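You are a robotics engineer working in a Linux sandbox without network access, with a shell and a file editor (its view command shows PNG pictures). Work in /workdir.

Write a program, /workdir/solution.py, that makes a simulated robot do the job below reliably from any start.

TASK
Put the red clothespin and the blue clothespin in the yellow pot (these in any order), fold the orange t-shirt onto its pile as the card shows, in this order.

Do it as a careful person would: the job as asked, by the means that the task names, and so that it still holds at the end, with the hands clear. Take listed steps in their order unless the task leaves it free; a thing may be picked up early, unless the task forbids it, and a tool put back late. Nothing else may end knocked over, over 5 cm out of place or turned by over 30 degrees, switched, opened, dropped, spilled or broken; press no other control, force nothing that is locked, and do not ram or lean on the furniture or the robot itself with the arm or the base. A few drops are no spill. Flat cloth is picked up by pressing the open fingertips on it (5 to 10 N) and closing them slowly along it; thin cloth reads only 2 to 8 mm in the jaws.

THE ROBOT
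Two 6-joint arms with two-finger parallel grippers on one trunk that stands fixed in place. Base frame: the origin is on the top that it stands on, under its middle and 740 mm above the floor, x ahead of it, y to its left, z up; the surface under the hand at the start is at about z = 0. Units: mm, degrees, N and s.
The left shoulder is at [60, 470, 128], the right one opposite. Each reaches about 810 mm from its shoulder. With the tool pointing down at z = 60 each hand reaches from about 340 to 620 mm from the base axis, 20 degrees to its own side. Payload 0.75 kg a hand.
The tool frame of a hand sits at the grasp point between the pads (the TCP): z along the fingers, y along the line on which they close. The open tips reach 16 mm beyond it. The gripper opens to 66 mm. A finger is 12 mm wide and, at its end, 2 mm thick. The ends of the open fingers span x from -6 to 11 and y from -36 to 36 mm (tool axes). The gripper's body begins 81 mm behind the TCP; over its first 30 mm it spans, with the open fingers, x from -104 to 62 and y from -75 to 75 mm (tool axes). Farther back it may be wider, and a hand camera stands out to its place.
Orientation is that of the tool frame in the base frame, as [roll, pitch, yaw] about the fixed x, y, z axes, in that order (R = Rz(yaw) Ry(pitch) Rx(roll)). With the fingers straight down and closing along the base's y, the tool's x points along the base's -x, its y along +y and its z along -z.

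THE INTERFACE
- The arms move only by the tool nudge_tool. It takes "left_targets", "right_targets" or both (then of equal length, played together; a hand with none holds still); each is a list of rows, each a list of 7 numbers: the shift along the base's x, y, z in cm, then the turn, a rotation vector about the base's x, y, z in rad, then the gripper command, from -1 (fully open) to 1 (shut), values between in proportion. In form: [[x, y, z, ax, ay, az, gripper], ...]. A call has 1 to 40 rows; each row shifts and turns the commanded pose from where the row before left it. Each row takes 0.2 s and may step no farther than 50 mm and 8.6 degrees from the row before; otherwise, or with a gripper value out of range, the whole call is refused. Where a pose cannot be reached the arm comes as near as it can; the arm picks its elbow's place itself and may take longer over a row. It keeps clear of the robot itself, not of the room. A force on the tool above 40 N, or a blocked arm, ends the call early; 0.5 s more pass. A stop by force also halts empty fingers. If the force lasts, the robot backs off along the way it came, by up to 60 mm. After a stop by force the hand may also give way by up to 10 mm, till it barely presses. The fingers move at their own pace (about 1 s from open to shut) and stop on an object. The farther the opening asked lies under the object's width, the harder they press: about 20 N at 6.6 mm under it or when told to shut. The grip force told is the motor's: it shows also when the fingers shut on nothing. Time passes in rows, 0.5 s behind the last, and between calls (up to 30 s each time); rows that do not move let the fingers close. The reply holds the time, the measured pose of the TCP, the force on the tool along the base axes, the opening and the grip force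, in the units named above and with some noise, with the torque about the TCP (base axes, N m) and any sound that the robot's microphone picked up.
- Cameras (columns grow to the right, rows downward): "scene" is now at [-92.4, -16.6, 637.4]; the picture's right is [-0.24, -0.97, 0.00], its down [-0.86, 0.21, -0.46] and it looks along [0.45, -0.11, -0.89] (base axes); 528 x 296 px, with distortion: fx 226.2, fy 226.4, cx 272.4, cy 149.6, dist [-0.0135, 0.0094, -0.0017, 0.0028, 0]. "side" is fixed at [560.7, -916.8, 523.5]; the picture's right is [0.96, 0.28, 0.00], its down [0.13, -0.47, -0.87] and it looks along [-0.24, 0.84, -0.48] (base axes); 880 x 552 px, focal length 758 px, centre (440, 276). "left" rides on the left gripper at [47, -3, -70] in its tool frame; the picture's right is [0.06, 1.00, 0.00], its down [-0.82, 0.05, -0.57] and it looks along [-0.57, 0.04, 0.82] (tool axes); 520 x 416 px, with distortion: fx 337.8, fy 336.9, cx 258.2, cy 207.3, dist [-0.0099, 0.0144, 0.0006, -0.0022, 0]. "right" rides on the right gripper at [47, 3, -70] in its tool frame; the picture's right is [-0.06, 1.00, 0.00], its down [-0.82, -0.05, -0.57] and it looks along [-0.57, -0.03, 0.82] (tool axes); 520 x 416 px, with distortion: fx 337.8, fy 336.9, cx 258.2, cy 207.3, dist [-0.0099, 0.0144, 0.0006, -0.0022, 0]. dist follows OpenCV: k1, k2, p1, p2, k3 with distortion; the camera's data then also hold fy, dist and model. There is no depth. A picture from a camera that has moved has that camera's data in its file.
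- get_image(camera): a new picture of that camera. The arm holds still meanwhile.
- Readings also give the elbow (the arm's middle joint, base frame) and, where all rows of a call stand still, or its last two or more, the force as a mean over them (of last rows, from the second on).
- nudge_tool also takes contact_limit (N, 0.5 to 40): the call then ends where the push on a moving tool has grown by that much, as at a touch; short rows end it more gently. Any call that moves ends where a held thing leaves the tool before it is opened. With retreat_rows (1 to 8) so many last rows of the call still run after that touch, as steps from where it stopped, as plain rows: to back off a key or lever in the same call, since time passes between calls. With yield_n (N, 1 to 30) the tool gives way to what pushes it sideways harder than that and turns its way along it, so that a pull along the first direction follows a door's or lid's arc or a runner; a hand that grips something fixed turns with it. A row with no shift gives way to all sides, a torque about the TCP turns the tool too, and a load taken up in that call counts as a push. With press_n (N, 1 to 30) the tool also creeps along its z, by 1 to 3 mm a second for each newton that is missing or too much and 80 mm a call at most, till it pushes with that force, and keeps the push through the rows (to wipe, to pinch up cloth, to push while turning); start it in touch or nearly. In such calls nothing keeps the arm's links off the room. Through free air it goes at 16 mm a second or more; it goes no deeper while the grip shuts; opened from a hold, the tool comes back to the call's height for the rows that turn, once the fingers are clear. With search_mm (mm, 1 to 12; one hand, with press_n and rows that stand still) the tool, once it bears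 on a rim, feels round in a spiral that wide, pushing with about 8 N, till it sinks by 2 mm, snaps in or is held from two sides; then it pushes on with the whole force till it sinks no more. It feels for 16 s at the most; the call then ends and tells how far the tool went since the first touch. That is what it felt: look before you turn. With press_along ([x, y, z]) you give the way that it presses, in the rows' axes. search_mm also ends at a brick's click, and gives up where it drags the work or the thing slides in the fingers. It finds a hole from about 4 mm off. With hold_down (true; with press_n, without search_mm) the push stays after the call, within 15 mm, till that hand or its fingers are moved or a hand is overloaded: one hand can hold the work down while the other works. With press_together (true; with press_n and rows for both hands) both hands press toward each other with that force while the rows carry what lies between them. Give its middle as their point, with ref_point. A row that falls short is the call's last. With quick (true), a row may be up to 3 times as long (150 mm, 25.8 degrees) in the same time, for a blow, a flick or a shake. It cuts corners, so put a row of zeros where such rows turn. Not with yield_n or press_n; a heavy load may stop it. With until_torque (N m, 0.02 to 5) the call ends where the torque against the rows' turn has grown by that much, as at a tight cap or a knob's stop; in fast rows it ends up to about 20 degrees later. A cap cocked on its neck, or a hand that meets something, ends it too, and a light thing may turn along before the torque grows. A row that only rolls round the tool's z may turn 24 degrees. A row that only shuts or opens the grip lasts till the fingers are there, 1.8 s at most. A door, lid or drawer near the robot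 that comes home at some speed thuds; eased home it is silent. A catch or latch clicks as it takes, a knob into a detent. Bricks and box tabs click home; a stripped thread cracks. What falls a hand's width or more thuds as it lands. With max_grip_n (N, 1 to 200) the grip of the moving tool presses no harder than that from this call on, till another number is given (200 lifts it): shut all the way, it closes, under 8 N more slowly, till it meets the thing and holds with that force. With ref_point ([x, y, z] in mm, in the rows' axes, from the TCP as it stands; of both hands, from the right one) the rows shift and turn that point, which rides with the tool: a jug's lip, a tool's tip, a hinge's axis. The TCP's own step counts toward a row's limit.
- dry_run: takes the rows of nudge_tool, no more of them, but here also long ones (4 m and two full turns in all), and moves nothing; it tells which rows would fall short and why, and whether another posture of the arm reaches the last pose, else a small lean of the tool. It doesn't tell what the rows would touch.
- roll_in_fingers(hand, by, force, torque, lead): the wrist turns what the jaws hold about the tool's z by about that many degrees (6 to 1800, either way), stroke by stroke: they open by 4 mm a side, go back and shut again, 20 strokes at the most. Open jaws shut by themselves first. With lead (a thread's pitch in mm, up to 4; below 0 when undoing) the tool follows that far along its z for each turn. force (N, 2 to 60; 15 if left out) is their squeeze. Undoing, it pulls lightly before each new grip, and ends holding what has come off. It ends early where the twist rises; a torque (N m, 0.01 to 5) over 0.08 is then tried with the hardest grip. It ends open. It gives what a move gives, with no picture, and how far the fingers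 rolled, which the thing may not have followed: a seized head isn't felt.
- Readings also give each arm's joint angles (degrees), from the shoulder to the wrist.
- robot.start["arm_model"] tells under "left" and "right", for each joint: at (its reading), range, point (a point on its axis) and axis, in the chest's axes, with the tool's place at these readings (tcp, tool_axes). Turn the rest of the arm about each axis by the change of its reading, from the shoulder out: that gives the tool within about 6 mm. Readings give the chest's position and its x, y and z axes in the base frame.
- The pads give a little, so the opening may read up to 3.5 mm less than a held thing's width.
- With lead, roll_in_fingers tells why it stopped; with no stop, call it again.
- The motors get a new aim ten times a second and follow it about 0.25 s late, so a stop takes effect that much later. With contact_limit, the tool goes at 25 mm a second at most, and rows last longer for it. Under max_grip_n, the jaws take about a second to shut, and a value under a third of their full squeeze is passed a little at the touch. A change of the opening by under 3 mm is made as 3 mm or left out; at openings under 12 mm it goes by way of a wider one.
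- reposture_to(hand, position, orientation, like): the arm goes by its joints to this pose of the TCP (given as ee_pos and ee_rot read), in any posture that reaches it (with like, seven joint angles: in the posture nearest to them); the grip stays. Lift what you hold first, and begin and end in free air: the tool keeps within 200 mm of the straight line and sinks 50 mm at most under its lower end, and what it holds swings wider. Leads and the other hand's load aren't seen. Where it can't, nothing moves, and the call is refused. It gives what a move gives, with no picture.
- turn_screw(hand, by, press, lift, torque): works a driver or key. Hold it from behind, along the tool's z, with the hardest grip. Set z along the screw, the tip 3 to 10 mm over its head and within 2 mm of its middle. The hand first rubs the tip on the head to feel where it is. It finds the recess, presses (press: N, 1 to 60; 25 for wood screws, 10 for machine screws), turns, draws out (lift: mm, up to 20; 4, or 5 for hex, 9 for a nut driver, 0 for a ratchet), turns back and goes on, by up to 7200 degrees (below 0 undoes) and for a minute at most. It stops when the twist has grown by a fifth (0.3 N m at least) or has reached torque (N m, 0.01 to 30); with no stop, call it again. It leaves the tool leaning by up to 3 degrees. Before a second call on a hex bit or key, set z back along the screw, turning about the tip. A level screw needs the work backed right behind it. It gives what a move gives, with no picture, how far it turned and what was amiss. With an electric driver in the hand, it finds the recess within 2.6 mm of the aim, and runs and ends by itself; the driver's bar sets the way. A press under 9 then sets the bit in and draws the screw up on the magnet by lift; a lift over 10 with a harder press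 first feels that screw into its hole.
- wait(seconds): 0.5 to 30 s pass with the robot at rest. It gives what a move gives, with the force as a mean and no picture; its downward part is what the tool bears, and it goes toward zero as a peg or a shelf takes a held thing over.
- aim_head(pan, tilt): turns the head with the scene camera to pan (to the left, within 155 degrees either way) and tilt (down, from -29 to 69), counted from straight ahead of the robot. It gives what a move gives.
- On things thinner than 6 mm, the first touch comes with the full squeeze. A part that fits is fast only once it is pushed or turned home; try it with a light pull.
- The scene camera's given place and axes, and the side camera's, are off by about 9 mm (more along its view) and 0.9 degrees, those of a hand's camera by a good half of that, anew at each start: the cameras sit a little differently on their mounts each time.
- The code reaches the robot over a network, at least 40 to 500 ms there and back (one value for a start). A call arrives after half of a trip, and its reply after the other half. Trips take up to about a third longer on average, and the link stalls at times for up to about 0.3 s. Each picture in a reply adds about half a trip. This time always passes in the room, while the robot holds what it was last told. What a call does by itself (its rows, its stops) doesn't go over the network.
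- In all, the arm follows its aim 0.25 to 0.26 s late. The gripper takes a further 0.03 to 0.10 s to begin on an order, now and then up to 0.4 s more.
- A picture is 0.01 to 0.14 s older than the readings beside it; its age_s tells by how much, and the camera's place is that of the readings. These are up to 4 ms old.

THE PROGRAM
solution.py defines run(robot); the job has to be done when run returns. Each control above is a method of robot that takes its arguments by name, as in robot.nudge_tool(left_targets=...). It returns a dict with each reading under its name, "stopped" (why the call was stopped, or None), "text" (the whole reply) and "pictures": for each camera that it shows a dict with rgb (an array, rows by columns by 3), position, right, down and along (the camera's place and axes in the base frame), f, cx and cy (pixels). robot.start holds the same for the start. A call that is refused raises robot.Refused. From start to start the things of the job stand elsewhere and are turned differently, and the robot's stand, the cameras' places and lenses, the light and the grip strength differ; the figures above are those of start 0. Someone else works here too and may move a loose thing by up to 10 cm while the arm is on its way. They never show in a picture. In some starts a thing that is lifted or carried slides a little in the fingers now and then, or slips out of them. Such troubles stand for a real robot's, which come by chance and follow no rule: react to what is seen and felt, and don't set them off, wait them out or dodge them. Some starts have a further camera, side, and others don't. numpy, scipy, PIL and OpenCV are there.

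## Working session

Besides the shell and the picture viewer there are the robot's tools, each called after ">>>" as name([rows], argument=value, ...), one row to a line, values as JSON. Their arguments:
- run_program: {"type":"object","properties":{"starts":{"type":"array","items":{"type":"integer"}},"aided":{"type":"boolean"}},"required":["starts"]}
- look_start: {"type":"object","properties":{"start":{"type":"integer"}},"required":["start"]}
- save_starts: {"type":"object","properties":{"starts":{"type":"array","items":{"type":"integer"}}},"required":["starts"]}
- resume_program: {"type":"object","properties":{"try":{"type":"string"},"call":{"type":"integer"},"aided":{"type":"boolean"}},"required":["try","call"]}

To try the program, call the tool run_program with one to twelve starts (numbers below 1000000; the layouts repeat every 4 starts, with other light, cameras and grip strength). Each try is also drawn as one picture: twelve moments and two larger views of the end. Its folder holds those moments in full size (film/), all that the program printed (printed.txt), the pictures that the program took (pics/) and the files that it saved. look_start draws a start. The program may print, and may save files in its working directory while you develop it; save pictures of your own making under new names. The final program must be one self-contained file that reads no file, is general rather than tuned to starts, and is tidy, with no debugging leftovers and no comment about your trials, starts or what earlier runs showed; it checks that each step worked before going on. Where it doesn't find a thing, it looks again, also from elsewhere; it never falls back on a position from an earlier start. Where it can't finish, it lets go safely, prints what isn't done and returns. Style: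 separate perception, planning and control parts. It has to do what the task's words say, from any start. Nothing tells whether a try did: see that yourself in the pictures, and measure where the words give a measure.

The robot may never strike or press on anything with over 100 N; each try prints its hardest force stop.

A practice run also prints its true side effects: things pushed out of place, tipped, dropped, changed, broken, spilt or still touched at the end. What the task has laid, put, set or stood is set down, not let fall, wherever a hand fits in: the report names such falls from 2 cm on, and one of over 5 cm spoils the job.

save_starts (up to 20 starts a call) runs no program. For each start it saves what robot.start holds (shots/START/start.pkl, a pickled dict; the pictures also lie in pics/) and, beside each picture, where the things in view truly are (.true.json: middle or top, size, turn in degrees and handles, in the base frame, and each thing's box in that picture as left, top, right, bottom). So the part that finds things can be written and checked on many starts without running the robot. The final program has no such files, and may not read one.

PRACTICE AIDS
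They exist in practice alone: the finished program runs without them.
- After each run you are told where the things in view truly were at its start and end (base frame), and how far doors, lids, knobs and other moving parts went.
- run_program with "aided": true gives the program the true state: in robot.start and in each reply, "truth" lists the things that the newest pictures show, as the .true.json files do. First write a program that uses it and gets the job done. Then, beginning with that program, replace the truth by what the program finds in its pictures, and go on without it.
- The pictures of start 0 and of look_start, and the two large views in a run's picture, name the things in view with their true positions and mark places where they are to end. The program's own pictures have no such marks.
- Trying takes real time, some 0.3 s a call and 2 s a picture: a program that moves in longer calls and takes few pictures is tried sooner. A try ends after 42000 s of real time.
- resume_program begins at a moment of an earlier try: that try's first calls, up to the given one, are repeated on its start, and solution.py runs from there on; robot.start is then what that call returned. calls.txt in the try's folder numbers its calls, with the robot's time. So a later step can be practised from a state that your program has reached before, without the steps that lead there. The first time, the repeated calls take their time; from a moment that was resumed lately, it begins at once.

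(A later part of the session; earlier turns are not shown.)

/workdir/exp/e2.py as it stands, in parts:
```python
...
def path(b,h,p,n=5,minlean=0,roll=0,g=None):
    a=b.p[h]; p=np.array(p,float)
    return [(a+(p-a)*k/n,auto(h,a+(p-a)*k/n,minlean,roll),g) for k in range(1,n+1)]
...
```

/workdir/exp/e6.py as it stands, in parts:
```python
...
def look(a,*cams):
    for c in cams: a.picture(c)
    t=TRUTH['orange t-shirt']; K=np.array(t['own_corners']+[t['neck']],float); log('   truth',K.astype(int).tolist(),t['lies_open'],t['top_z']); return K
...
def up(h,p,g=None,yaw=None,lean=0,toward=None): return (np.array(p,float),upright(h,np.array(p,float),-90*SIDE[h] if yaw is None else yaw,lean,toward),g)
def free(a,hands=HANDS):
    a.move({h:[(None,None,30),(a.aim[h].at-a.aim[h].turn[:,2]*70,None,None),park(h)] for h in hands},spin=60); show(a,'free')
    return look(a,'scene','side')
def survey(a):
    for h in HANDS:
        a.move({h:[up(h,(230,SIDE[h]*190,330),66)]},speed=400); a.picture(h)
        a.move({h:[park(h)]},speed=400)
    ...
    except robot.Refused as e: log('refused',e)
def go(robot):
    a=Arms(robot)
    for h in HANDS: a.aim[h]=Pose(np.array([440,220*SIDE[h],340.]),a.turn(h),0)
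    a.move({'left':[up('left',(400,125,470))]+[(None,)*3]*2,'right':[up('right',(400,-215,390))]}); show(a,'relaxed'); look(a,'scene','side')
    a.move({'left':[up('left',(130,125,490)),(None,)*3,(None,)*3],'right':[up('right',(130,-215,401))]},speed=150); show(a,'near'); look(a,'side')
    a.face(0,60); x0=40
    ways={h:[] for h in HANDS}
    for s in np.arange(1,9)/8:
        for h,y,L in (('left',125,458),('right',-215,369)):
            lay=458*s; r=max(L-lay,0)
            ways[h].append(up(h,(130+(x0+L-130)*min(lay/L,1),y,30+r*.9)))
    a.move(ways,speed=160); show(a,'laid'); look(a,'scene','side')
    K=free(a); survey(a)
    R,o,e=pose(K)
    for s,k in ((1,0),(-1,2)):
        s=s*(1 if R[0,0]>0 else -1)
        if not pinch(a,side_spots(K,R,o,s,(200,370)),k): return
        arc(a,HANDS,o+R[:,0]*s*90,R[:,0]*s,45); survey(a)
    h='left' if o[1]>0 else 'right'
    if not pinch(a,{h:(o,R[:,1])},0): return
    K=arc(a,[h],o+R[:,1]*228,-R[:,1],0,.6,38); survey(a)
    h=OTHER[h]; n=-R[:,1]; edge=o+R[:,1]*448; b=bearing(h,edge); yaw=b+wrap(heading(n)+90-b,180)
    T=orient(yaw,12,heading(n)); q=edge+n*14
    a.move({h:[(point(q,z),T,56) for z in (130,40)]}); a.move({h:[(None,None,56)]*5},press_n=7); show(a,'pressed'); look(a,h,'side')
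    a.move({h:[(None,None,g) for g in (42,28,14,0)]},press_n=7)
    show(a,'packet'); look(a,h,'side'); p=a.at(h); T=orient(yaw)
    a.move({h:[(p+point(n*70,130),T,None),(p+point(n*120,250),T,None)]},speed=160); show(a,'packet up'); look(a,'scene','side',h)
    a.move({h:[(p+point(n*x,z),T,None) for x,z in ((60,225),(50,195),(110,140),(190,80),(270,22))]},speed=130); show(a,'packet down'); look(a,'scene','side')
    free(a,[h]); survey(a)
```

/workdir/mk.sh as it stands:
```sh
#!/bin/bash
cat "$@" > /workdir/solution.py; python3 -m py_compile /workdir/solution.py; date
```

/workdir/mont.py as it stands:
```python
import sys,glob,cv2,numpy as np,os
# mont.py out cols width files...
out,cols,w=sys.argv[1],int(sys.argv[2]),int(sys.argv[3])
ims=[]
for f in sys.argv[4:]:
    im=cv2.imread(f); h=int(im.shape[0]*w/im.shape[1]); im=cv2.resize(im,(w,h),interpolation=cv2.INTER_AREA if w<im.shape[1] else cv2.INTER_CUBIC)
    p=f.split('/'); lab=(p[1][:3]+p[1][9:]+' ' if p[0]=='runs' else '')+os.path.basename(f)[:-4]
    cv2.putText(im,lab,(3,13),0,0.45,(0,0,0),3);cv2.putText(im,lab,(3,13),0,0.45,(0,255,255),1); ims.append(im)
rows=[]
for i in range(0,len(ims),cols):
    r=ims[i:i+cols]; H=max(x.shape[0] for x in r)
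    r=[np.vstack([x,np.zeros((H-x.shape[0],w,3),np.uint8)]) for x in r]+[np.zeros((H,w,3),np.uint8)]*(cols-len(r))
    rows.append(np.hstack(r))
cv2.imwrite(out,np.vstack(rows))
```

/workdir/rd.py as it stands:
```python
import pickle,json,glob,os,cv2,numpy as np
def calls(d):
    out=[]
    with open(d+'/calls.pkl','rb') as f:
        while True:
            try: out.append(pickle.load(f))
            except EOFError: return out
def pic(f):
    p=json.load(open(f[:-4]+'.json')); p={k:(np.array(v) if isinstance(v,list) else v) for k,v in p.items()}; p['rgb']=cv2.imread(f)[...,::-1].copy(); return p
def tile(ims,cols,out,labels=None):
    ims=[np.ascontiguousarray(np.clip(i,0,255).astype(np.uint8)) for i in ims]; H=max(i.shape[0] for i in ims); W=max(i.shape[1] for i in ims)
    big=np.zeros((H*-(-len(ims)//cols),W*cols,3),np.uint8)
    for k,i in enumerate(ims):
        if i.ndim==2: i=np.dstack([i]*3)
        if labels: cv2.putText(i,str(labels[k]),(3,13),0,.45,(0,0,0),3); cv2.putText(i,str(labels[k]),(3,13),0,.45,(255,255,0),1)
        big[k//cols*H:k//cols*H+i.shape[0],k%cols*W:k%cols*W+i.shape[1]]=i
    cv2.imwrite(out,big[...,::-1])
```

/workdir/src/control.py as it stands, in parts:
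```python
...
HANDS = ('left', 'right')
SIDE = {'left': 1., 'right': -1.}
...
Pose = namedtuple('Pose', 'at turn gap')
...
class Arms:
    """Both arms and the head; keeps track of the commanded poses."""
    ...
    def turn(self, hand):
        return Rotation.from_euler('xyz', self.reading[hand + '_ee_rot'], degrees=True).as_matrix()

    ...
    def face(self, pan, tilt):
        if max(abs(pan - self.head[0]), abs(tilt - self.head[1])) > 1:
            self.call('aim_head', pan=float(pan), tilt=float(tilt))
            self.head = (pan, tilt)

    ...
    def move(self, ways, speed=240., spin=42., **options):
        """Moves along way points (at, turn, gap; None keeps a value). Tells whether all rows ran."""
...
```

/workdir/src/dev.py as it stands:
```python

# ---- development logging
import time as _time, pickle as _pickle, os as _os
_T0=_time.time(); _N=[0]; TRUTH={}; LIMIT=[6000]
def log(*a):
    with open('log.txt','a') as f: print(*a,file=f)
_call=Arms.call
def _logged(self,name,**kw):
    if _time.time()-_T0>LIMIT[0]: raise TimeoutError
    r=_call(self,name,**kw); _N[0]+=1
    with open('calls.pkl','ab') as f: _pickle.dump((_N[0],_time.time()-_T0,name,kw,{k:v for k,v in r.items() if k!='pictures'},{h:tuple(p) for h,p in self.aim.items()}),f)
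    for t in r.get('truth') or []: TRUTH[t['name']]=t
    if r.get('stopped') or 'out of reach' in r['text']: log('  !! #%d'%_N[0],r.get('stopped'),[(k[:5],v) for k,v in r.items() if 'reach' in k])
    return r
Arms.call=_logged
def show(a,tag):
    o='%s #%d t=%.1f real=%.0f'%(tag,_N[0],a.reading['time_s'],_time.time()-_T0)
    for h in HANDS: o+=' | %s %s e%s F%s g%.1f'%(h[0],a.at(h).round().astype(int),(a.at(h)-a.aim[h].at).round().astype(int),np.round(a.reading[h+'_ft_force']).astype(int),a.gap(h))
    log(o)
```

View /workdir/runs/008_start9/film.png

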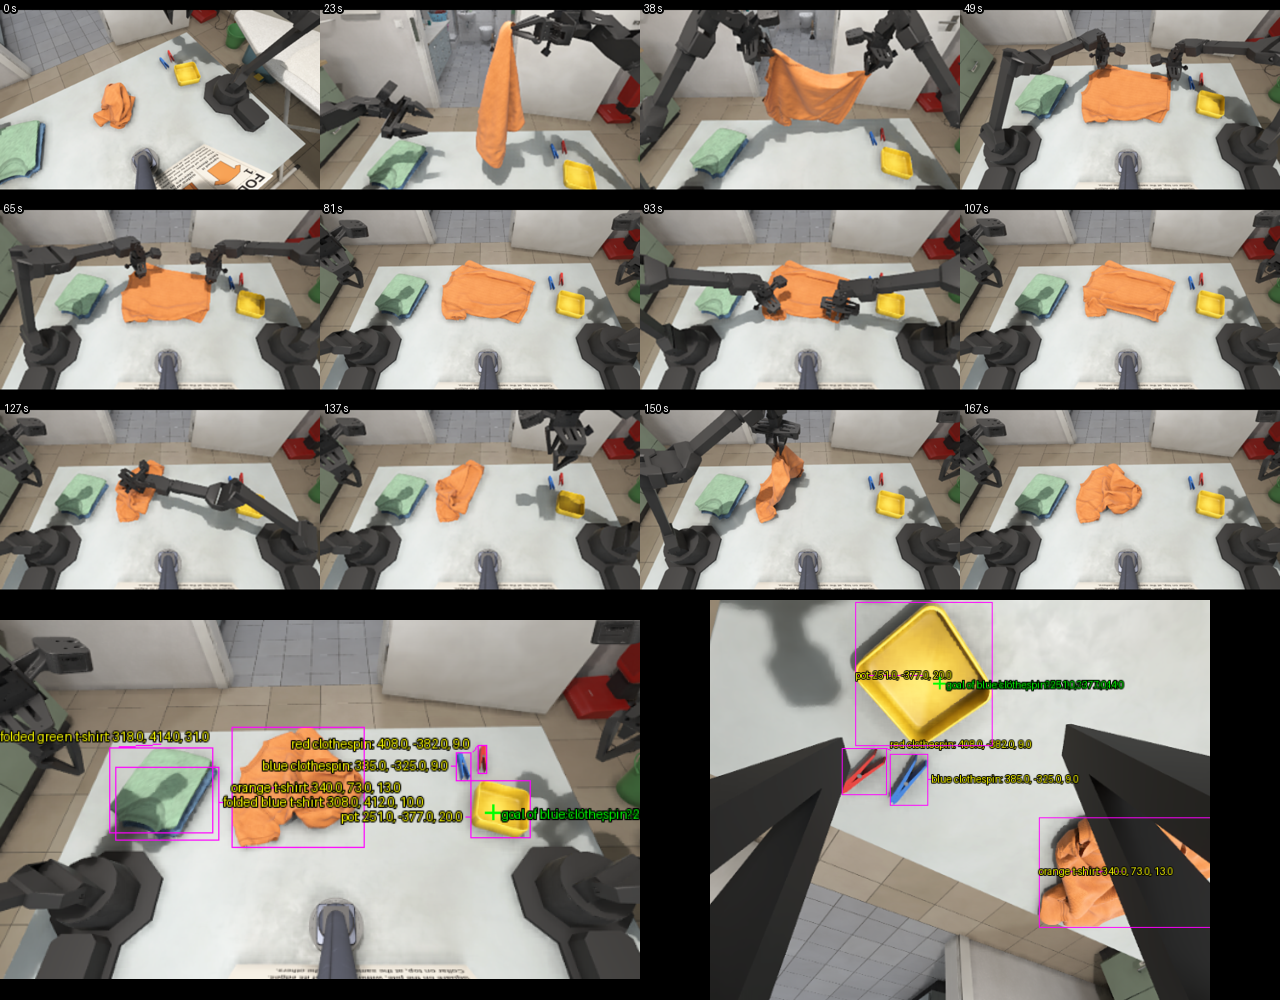

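```bash
cd /workdir && P=runs/008_start9/pics; python3 mont.py tmp/a.png 3 620 $P/027_scene.png $P/028_side.png $P/030_side.png $P/037_scene.png $P/038_side.png $P/040_left.png $P/044_right.png $P/064_left.png $P/068_right.png $P/080_scene.png $P/088_left.png $P/092_right.png
```

```text
(no output)
```

View /workdir/tmp/a.png

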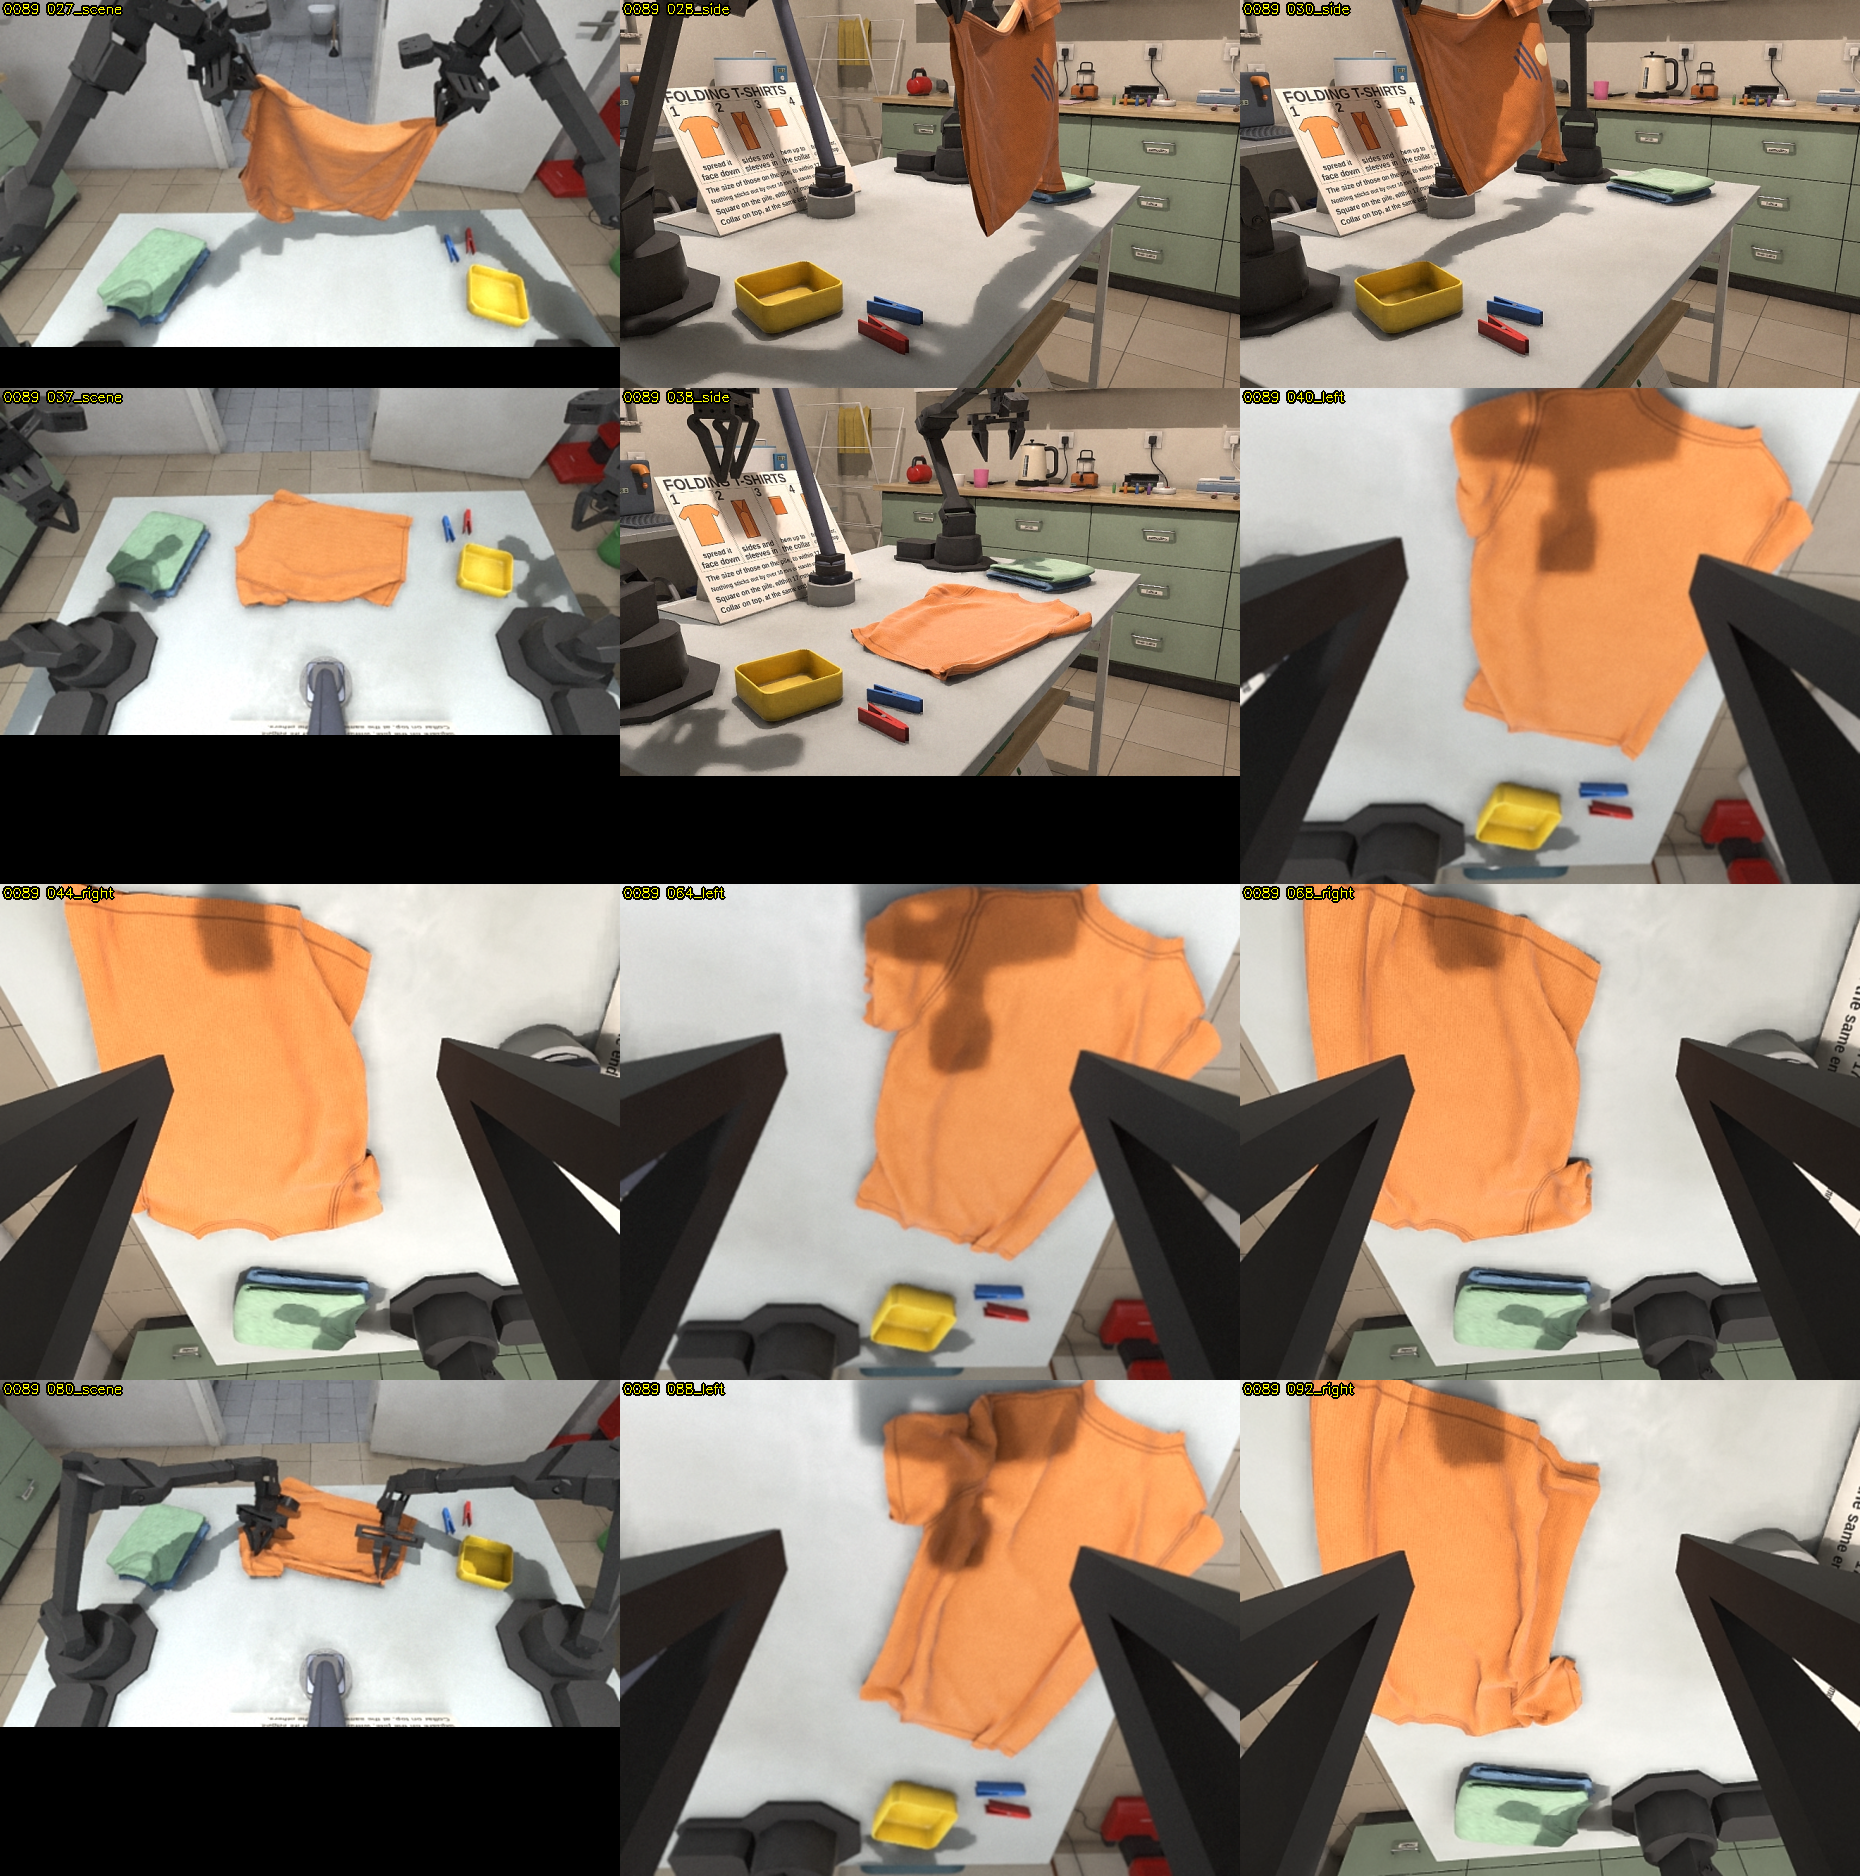

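```bash
cd /workdir && cat > tmp/t2.py <<'E'
import sys; sys.path.insert(0,'.')
from rd import *
P='runs/008_start9/pics/'
ims=[];lab=[]
for n in (38,57,62,81,86,103,107,125,132):
    im=cv2.imread(P+'%03d_side.png'%n)[...,::-1]; ims.append(cv2.resize(im[215:455,300:720],None,fx=1.5,fy=1.5,interpolation=cv2.INTER_CUBIC)); lab.append(n)
for n,c in ((50,'right'),(54,'right'),(59,'right'),(74,'right'),(78,'right'),(83,'right')):
    ims.append(cv2.resize(cv2.imread(P+'%03d_%s.png'%(n,c))[:300,:,::-1],(630,360))); lab.append(n)
tile(ims,3,'tmp/a.png',lab)
E
python3 tmp/t2.py
```

```text
(no output)
```

View /workdir/tmp/a.png

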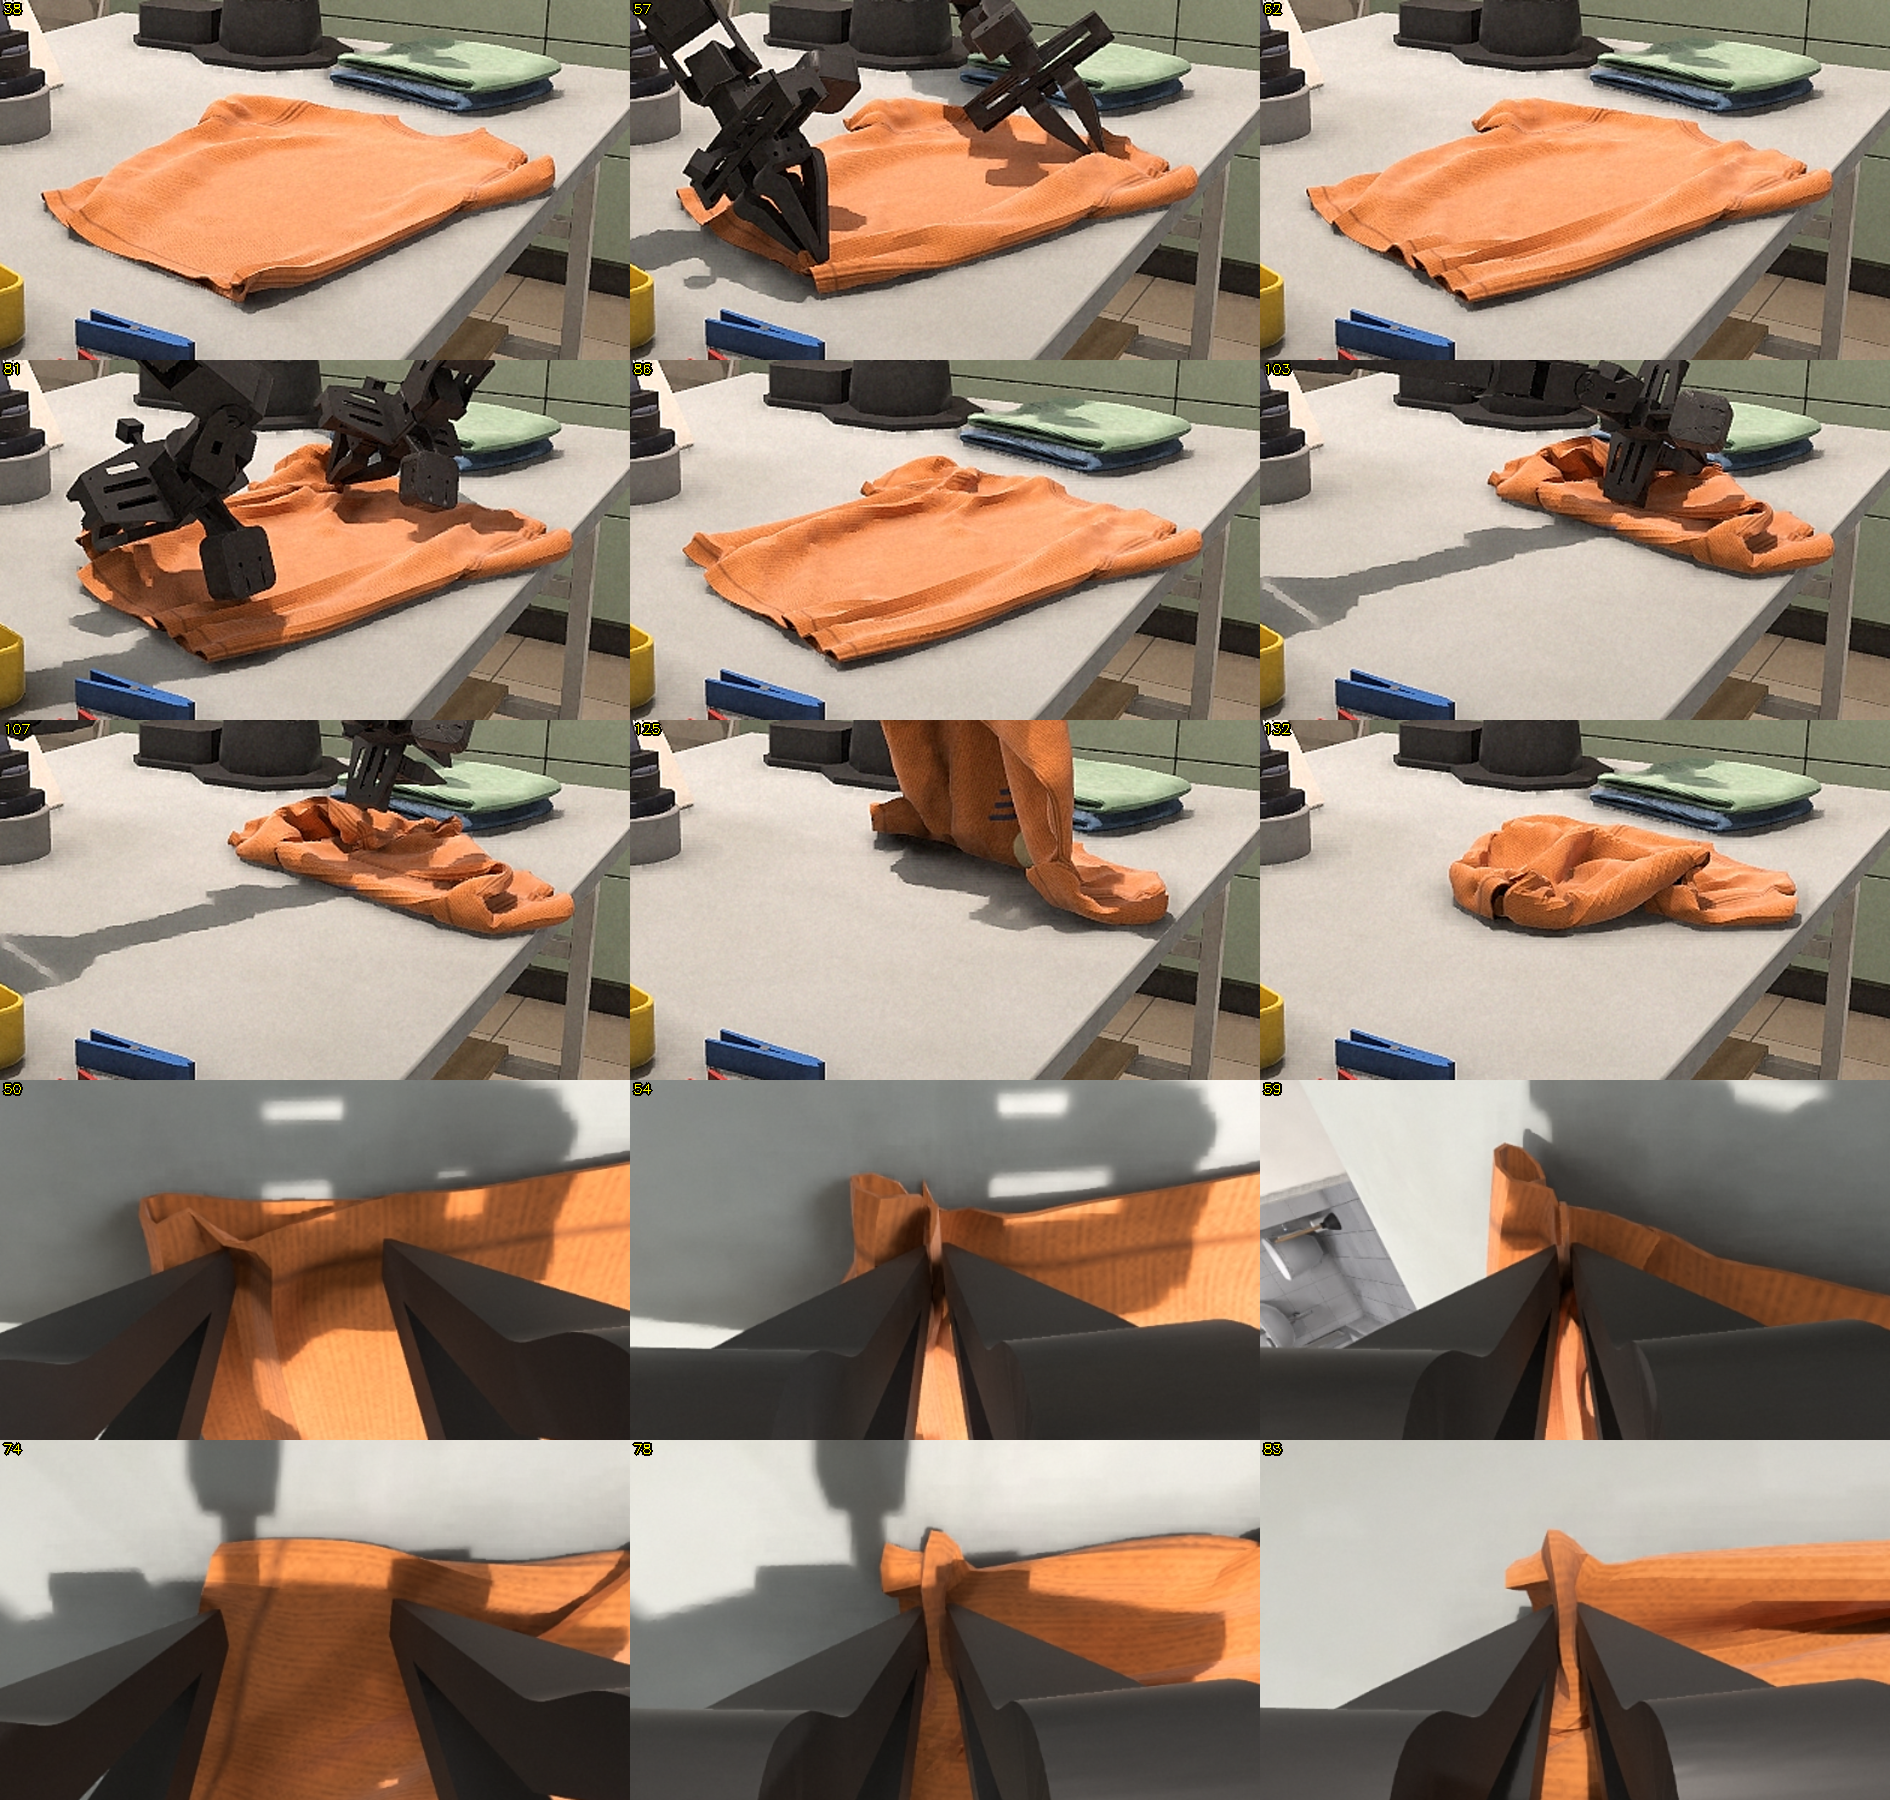

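```bash
cd /workdir
cat sim/cloth.py sim/mesh.py
```

```text
import numpy as np, os, sys
sys.path.insert(0,os.path.dirname(__file__))
import jit, mesh
STEP=float(os.environ.get('STEP',15))
UV,SIDE,TRI,PANEL,POLY=mesh.build(STEP)
N=len(UV); NT=len(TRI); NK=256; DT=1/2000.; SUB=10
f4=lambda *s: np.zeros((*s,4),'f'); i4=lambda *s: np.zeros(s,'i4')
X=f4(N+NK); X0=f4(N+NK); V=f4(N+NK); ACC=f4(N); KT=f4(NK); KON=i4(NK)
U=f4(N); U[:,:2]=UV; SD=SIDE.astype('i4'); T=np.ascontiguousarray(TRI,'i4'); PN=(PANEL*2-1).astype('i4')
area=np.abs(np.linalg.det(UV[T[:,1:]]-UV[T[:,:1]]))/2
M=np.zeros(N); np.add.at(M,T.ravel(),np.repeat(area/3,3)); M=np.maximum(M,M.mean()*.6)
W=np.zeros(N+NK,'f'); W[:N]=1/M
ed={}
for t,(a,b,c) in enumerate(T):
    for p,q,r in ((a,b,c),(b,c,a),(c,a,b)): ed.setdefault((min(p,q),max(p,q)),[]).append((r,t))
def spread(rows):
    # order constraints so that neighbours in the list share no vertex
    col=[]; used=[set() for _ in range(N)]
    for r in rows:
        k=0
        while any(k in used[v] for v in r): k+=1
        col.append(k); [used[v].add(k) for v in r]
    return np.argsort(col,kind='stable')
E=np.array(list(ed),'i4'); E=np.ascontiguousarray(E[spread(E)]); NE=len(E)
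EL=np.linalg.norm(UV[E[:,0]]-UV[E[:,1]],axis=1).astype('f')
EW=(W[E]/W[E].sum(1,keepdims=True)).astype('f')
bi=[];bk=[];bs=[];sm=[]
def cot(a,b): return (a@b)/abs(a[0]*b[1]-a[1]*b[0])
for (p,q),l in ed.items():
    if len(l)<2: continue
    (r,t0),(s,t1)=l
    x0,x1,x2,x3=UV[[p,q,r,s]]; e0=x1-x0
    c01,c02,c03,c04=cot(e0,x2-x0),cot(e0,x3-x0),cot(-e0,x2-x1),cot(-e0,x3-x1)
    bi.append((p,q,r,s)); bk.append((c03+c04,c01+c02,-c01-c03,-c02-c04)); bs.append(1/(area[t0]+area[t1])); sm.append(PANEL[t0]!=PANEL[t1])
o=spread(bi); BI=np.array(bi,'i4')[o].copy(); BK=np.array(bk,'f')[o].copy(); BS=np.array(bs)[o]; SM=np.array(sm)[o]; NB=len(BI); BC=f4(NB)
PAR=np.zeros(16,'f')   # 0 h,1 mu cloth,2 mu table,3 air damp,4 compress,5 edge x,6 viscosity,7 finger mu
def params(c=24.,h=2.2,mu=.5,mut=.5,damp=2.5,comp=.25,seam=0.,visc=.02):
    PAR[:5]=h,mu,mut,damp,comp; PAR[6]=visc; PAR[7]=.6
    k=9810*c**3*BS*np.where(SM,seam,1.)*DT*DT
    BC[:]=BK*W[BI]*(k/(1+k*(BK**2*W[BI]).sum(1)))[:,None]
params(); PAR[5]=480
BOX=f4(6,5); NBOX=i4(1)       # centre, 3 axes, half sizes
MAXC=60000; CI=i4(MAXC,4); CB=f4(MAXC); CN=f4(MAXC); NC=i4(1); CS=np.zeros(MAXC,'f')
PREV=i4(N+NK,12); NPREV=i4(N+NK); TMP=i4(12)
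MAXP=400; PI=i4(MAXP,3); PB=f4(MAXP); P0=f4(MAXP); P1=f4(MAXP); NP=i4(1)
HS=8192; HEAD=i4(HS+1); CELL=i4(N+NK); ORD=i4(N+NK); CELLS=12.
CAND=i4(MAXC,2); SGN=i4(N+NK,12); NSGN=i4(N+NK)
def _hash(i:'i',j:'i',k:'i')->'i':
    return ((i&31)+((j&15)<<5)+((k&15)<<9))
def broad():
    h=PAR[0]; tt=DT*SUB*1.3
    for i in range(HS+1): HEAD[i]=0
    for i in range(N+NK):
        c=HS
        if i<N or KON[max(i-N,0)]>0:
            p=X[i]*(1/CELLS)+400.0
            c=_hash(int(p.x),int(p.y),int(p.z))
        CELL[i]=c; HEAD[c]+=1; NSGN[i]=0
    for i in range(1,HS+1): HEAD[i]+=HEAD[i-1]
    for i in range(N+NK):
        HEAD[CELL[i]]-=1; ORD[HEAD[CELL[i]]]=i
    n=0
    for t in range(NT):
        a=T[t,0]; b=T[t,1]; c=T[t,2]; xa=X[a]; e1=X[b]-xa; e2=X[c]-xa
        vt=(V[a]+V[b]+V[c])*0.33333
        m=h+1.0+min(norm(vt)*tt,4.0)
        lo=xa+min(min(e1,e2),vec())-m; hi=xa+max(max(e1,e2),vec())+m
        nn=cross(e1,e2); l2=dot(nn,nn)+1e-6; nr=nn*(1/sqrt(l2)); g1=cross(e2,nn)*(1/l2); g2=cross(nn,e1)*(1/l2)
        l=lo*(1/CELLS)+400.0; u=hi*(1/CELLS)+400.0
        for k in range(int(l.z),int(u.z)+1):
            for j in range(int(l.y),int(u.y)+1):
                for i in range(int(l.x),int(u.x)+1):
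                    q=_hash(i,j,k)
                    for s in range(HEAD[q],HEAD[q+1]):
                        v=ORD[s]; r=X[v]-xa; d=dot(r,nr); b1=dot(r,g1); b2=dot(r,g2); b0=1-b1-b2
                        if min(min(b1,b2),b0)>-0.09 and abs(d)<h+6 and v!=a and v!=b and v!=c:
                            if abs(d)<h+0.8+abs(dot(V[v]-vt,nr))*tt and n<MAXC and NSGN[v]<12:
                                sg=1 if d>0 else -1
                                if abs(d)<h:
                                    for z in range(NPREV[v]):
                                        if (PREV[v,z]>>1)==t: sg=(PREV[v,z]&1)*2-1
                                b0=max(b0,0.0); b1=max(b1,0.0); b2=max(b2,0.0); w=1/(b0+b1+b2); b0*=w; b1*=w; b2*=w
                                hh=h
                                if v<N:
                                    du=norm(U[a]*b0+U[b]*b1+U[c]*b2-U[v])
                                    if SD[v]*PN[t]>=0:
                                        if du<7: continue
                                    elif du<8 and abs(d)<h*1.3: sg=-1
                                    if SD[v]*PN[t]<0 and du<20:
                                        hh=h*(1.0-0.8*(b0*(SD[a]==0)+b1*(SD[b]==0)+b2*(SD[c]==0)))
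                                else: hh=h*0.5+1.0
                                SGN[v,NSGN[v]]=t*2+(sg>0); NSGN[v]+=1
                                CI[n,0]=v; CI[n,1]=a; CI[n,2]=b; CI[n,3]=c
                                CB[n]=vec(b0,b1,b2,1/(W[v]+W[a]*b0*b0+W[b]*b1*b1+W[c]*b2*b2)); CN[n]=nr*sg; CS[n]=hh
                                n+=1
    NC[0]=n
    for i in range(N+NK):
        NPREV[i]=NSGN[i]
        for z in range(NSGN[i]): PREV[i,z]=SGN[i,z]
def _slide(p:'v',p0:'v',n:'v',d:'f',mu:'f')->'v':
    r=p-p0; r=r-n*dot(r,n)
    return p+n*d-r*min(1.0,mu*d/(norm(r)+1e-9))
def run(frames:'i'):
    tot=frames*SUB; h=PAR[0]; comp=PAR[4]; hh=h*0.5
    for k in range(NK): V[N+k]=(KT[k]-X[N+k])*(1/(DT*tot))
    for st in range(tot):
        if st%SUB==0:
            for k in range(NE):
                a=E[k,0]; b=E[k,1]; dv=(V[b]-V[a])*PAR[6]
                V[a]+=dv; V[b]-=dv
            broad()
        dm=1-PAR[3]*DT
        for i in range(N):
            X0[i]=X[i]; X[i]+=(V[i]*dm+(ACC[i]+vec(0,0,-9810))*DT)*DT
        for i in range(N,N+NK):
            X0[i]=X[i]; X[i]+=V[i]*DT
        for k in range(NB):
            a=BI[k,0]; b=BI[k,1]; c=BI[k,2]; d=BI[k,3]; xa=X[a]; xb=X[b]; xc=X[c]; xd=X[d]
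            r=(xb-xa)*BK[k,1]+(xc-xa)*BK[k,2]+(xd-xa)*BK[k,3]
            X[a]=xa-r*BC[k,0]; X[b]=xb-r*BC[k,1]; X[c]=xc-r*BC[k,2]; X[d]=xd-r*BC[k,3]
        for k in range(NE):
            a=E[k,0]; b=E[k,1]; r=X[b]-X[a]; s=1-EL[k]/(norm(r)+1e-6)
            r=r*max(s,s*comp)
            X[a]+=r*EW[k,0]; X[b]-=r*EW[k,1]
        for k in range(NP[0]):
            a=PI[k,0]; b=PI[k,1]; c=PI[k,2]; w=PB[k]
            r=(P0[k]+(P1[k]-P0[k])*((st+1)/tot)-X[a]*w.x-X[b]*w.y-X[c]*w.z)*(w.w/dot(w,w))
            r=r*min(1.0,8.0/(norm(r)+1e-6))
            X[a]+=r*w.x; X[b]+=r*w.y; X[c]+=r*w.z
        for k in range(NC[0]):
            v=CI[k,0]; a=CI[k,1]; b=CI[k,2]; c=CI[k,3]; w=CB[k]; n=CN[k]
            r=X[v]-X[a]*w.x-X[b]*w.y-X[c]*w.z; pen=min(CS[k]-dot(r,n),0.35)
            if pen>0:
                r=r-(X0[v]-X0[a]*w.x-X0[b]*w.y-X0[c]*w.z); r=r-n*dot(r,n)
                r=(n*pen-r*min(1.0,PAR[1]*pen/(norm(r)+1e-9)))*w.w
                X[v]+=r*W[v]; X[a]-=r*(W[a]*w.x); X[b]-=r*(W[b]*w.y); X[c]-=r*(W[c]*w.z)
        for i in range(N):
            p=X[i]
            if p.z<95:
                if p.z<hh and p.z>-30 and p.x<PAR[5]+3:
                    if p.x<PAR[5]-5: p=_slide(p,X0[i],vec(0,0,1),hh-p.z,PAR[2])
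                    else:
                        r=vec(p.x-PAR[5]+5,0,max(p.z+8-hh,0.0)); s=norm(r)+1e-6
                        if s<8: p=_slide(p,X0[i],r*(1/s),8-s,PAR[2])
                if p.x<48 and abs(p.y)<48:
                    s=sqrt(p.x*p.x+p.y*p.y)+1e-6
                    if s<48: p=_slide(p,X0[i],vec(p.x/s,p.y/s,0),min(48-s,1.0),0.3)
            for k in range(NBOX[0]):
                r=p-BOX[k,0]
                if dot(r,r)<BOX[k,4,3]:
                    x=dot(r,BOX[k,1]); y=dot(r,BOX[k,2]); z=dot(r,BOX[k,3])
                    px=BOX[k,4,0]+hh-abs(x); py=BOX[k,4,1]+hh-abs(y); pz=BOX[k,4,2]+hh-abs(z); s=min(min(px,py),pz)
                    if s>0:
                        n=BOX[k,3]*(1.0 if z>0 else -1.0)
                        if s==px: n=BOX[k,1]*(1.0 if x>0 else -1.0)
                        elif s==py: n=BOX[k,2]*(1.0 if y>0 else -1.0)
                        p=_slide(p,X0[i],n,min(s,1.0),BOX[k,0,3])
            p=p*vec(1,1,1,0); X[i]=p; r=(p-X0[i])*(1/DT); V[i]=r*min(1.0,2500.0/(norm(r)+1e-3))
RAYT=i4(64); RAYB=f4(64)
def ray(ox:'f',oy:'f',oz:'f',dx:'f',dy:'f',dz:'f',ln:'f')->'i':
    o=vec(ox,oy,oz); d=vec(dx,dy,dz); n=0
    for t in range(NT):
        a=X[T[t,0]]; s=o-a
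        if dot(s,s)>(ln+30)*(ln+30): continue
        e1=X[T[t,1]]-a; e2=X[T[t,2]]-a; p=cross(d,e2); det=dot(e1,p)
        if abs(det)<1e-6: continue
        u=dot(s,p)/det; q=cross(s,e1); v=dot(d,q)/det; z=dot(e2,q)/det
        if u>=0 and v>=0 and u+v<=1 and z>=0 and z<=ln and n<64:
            RAYT[n]=t; RAYB[n]=vec(1-u-v,u,v,z); n+=1
    return n
def raster(P:'pv',F:'pi',nf:'i',w:'i',h:'i',ID:'pi',B:'pv'):
    """P: (col,row,1/depth); B: barycentrics and 1/depth (must be zeroed)"""
    for t in range(nf):
        a=P[F[3*t]]; b=P[F[3*t+1]]; c=P[F[3*t+2]]
        if min(min(a.z,b.z),c.z)<=0: continue
        det=(b.x-a.x)*(c.y-a.y)-(b.y-a.y)*(c.x-a.x)
        if abs(det)<1e-9: continue
        lo=max(min(min(a,b),c),vec()); hi=min(max(max(a,b),c),vec(w-1,h-1))
        if lo.x>hi.x or lo.y>hi.y: continue
        for y in range(int(lo.y),int(hi.y)+1):
            for x in range(int(lo.x),int(hi.x)+1):
                u=((x-a.x)*(c.y-a.y)-(y-a.y)*(c.x-a.x))/det; v=((b.x-a.x)*(y-a.y)-(b.y-a.y)*(x-a.x))/det
                if u>=0 and v>=0 and u+v<=1:
                    p=(1-u-v)*a.z; q=u*b.z; r=v*c.z; z=p+q+r
                    if z>B[y*w+x].w:
                        B[y*w+x]=vec(p/z,q/z,r/z,z); ID[y*w+x]=t
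J=jit.compile(_hash,broad,_slide,run,ray,raster)
def hits(o,d,ln):
    n=J.ray(*map(float,o),*map(float,d),float(ln)); return RAYT[:n].copy(),RAYB[:n].copy()
def flat(x=260,y=0,yaw=90,up=True,z=0):
    a=np.radians(yaw); s=1 if up else -1
    u=UV[:,0]*s; v=UV[:,1]-225     # yaw = direction from hem to collar
    X[:N,0]=x+v*np.cos(a)+u*np.sin(a); X[:N,1]=y+v*np.sin(a)-u*np.cos(a); X[:N,2]=z+PAR[0]*(1+.5*SIDE*s); V[:]=0; NPREV[:]=0; NP[0]=0
def vid(u,v,side=None):
    d=np.linalg.norm(UV-[u,v],axis=1)
    if side is not None: d=d+1e3*(SIDE*side<0)
    return int(d.argmin())
KEYS=[vid(*p) for p in (POLY[1],POLY[-1],POLY[4],POLY[-4],POLY[7])]
if __name__=='__main__':
    import time
    flat(); t=time.time(); J.run(150); print(N,time.time()-t,NC,X[:N,2].max())
    for key in (KEYS[0],KEYS[2],vid(0,250)):
        flat(); PI[0]=key; PB[0]=(1,0,0,1); NP[0]=1; P1[0]=X[key]; t=time.time()
        for k in range(200):
            P0[0]=P1[0]
            if k<140: P1[0,2]+=4
            J.run(4)
        print(time.time()-t,NC,(P1[0,2]-X[KEYS,2]).round(),np.ptp(X[:N,:3],axis=0),np.abs(V[:N]).max())
import numpy as np, cv2
from scipy.spatial import Delaunay
# half outline (u across, v from hem), mm
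HALF = np.array([(0,0),(140,0),(140,322),(190,294),(229,343),(138,429),(58,450),(0,446)],float)
OPEN = [True,False,False,True,False,False,True]     # is the edge after each point an opening
SCOOP = 52.
def build(step=15., half=None):
    H = HALF if half is None else half
    poly = np.vstack([H, (H[1:-1]*[-1,1])[::-1]]); op = OPEN+OPEN[::-1]
    pts=[]; seam=[]
    for i in range(len(poly)):
        a,b=poly[i],poly[(i+1)%len(poly)]; n=max(1,round(np.linalg.norm(b-a)/step))
        for k in range(n):
            pts.append(a+(b-a)*k/n); seam.append((not op[i]) or (k==0 and not op[i-1]))
    nw,top=H[6]
    for t in np.linspace(0,np.pi,13)[1:-1]: pts.append(np.array([nw*np.cos(t),top-SCOOP*np.sin(t)])); seam.append(False)
    fixed=np.array(pts); nb=len(pts); pc=poly.astype('f').reshape(-1,1,2)
    for j,v in enumerate(np.arange(step*.866,460,step*.866)):
        for u in (np.arange(-30,31)+.5*(j%2))*step:
            if cv2.pointPolygonTest(pc,(float(u),float(v)),True)>step*.55 and np.linalg.norm(fixed-[u,v],axis=1).min()>step*.6:
                pts.append(np.array([u,v])); seam.append(False)
    P=np.array(pts); seam=np.array(seam)
    for it in range(6):
        F=Delaunay(P).simplices
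        c=P[F].mean(1); e1=P[F[:,1]]-P[F[:,0]]; e2=P[F[:,2]]-P[F[:,0]]; ar=e1[:,0]*e2[:,1]-e1[:,1]*e2[:,0]
        F[ar<0]=F[ar<0][:,::-1]
        F=F[np.array([cv2.pointPolygonTest(pc,(float(x),float(y)),True)>.5 for x,y in c])&(abs(ar)>5)]
        if it<5:
            acc=np.zeros_like(P); w=np.zeros(len(P))
            for k in range(3): np.add.at(acc,F[:,k],P[F].mean(1)); np.add.at(w,F[:,k],1)
            P[nb:]=(acc/np.maximum(w,1)[:,None])[nb:]
    c=P[F].mean(1); front=F[(c[:,0]/nw)**2+((c[:,1]-top)/SCOOP)**2>1]
    n=len(P); idx=np.where(seam,np.arange(n),np.arange(n)+n)
    T=np.vstack([F[:,::-1],idx[front]]); panel=np.r_[np.zeros(len(F)),np.ones(len(front))].astype(int)   # 1 = front, its normal +z when face up
    UV=np.vstack([P,P]); side=np.r_[np.where(seam,0,-1),np.ones(n)].astype(int)
    used=np.unique(T); m=-np.ones(2*n,int); m[used]=np.arange(len(used))
    return UV[used],side[used],m[T],panel,poly
if __name__=='__main__':
    UV,side,T,panel,poly=build(); print(len(UV),len(T))
```

```bash
cd /workdir && grep -A1 -E "^W |spread" runs/006_start5/log.txt | cut -c1-200; python3 - <<'E'
s=open('/workdir/exp/e6.py').read()
head=s[:s.index('def go(robot)')]
body='''def go(robot):
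    a=Arms(robot)
    for h in HANDS: a.aim[h]=Pose(np.array([440,220*SIDE[h],340.]),a.turn(h),0)
    L=[(565,175,450),(570,175,290),(420,175,160),(250,175,80),(60,175,32)]; R=[(565,-200,390),(570,-200,230),(460,-200,115),(310,-200,60),(120,-200,30)]
    a.move({'left':[up('left',p) for p in L[:2]]+[(None,)*3],'right':[up('right',p) for p in R[:2]]},speed=200); show(a,'low'); look(a,'scene','side')
    a.move({'left':[up('left',p) for p in L[2:]],'right':[up('right',p) for p in R[2:]]},speed=180); show(a,'laid'); a.face(0,60); look(a,'scene','side')
    free(a); survey(a)
'''
open('/workdir/exp/e7.py','w').write(head+body)
E
./mk.sh src/control.py src/view.py src/see.py src/dev.py exp/e7.py; grep -n aim_head runs/006_start5/calls.txt
```

```text
W 440.0 hem hand right 0
spread #25 t=40.1 real=1149 | l [432 201 344] e[ -8 -19   4] F[-11   0 -11] g2.4 | r [ 434 -202  337] e[-6 18 -3] F[-12   0 -10] g2.4
   truth [[440, -224, 327], [443, -181, 35], [407, 12, 1], [432, 178, 375], [425, 167, 136]] 0.13 383.0
--
spread #40 t=69.1 real=1969 | l [468 125 387] e[ -2   0 -13] F[-10   8 -10] g2.4 | r [ 470 -212  395] e[ 0  2 -5] F[-10  -6 -11] g2.4
   truth [[479, -232, 385], [541, -91, 123], [481, 125, 372], [456, -188, 71], [438, 65, 125]] 0.22 403.0
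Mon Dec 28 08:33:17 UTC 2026
1:1 1.5 s aim_head
26:26 41.3 s aim_head
30:30 47.2 s aim_head
41:41 70.5 s aim_head
45:45 77.0 s aim_head
```

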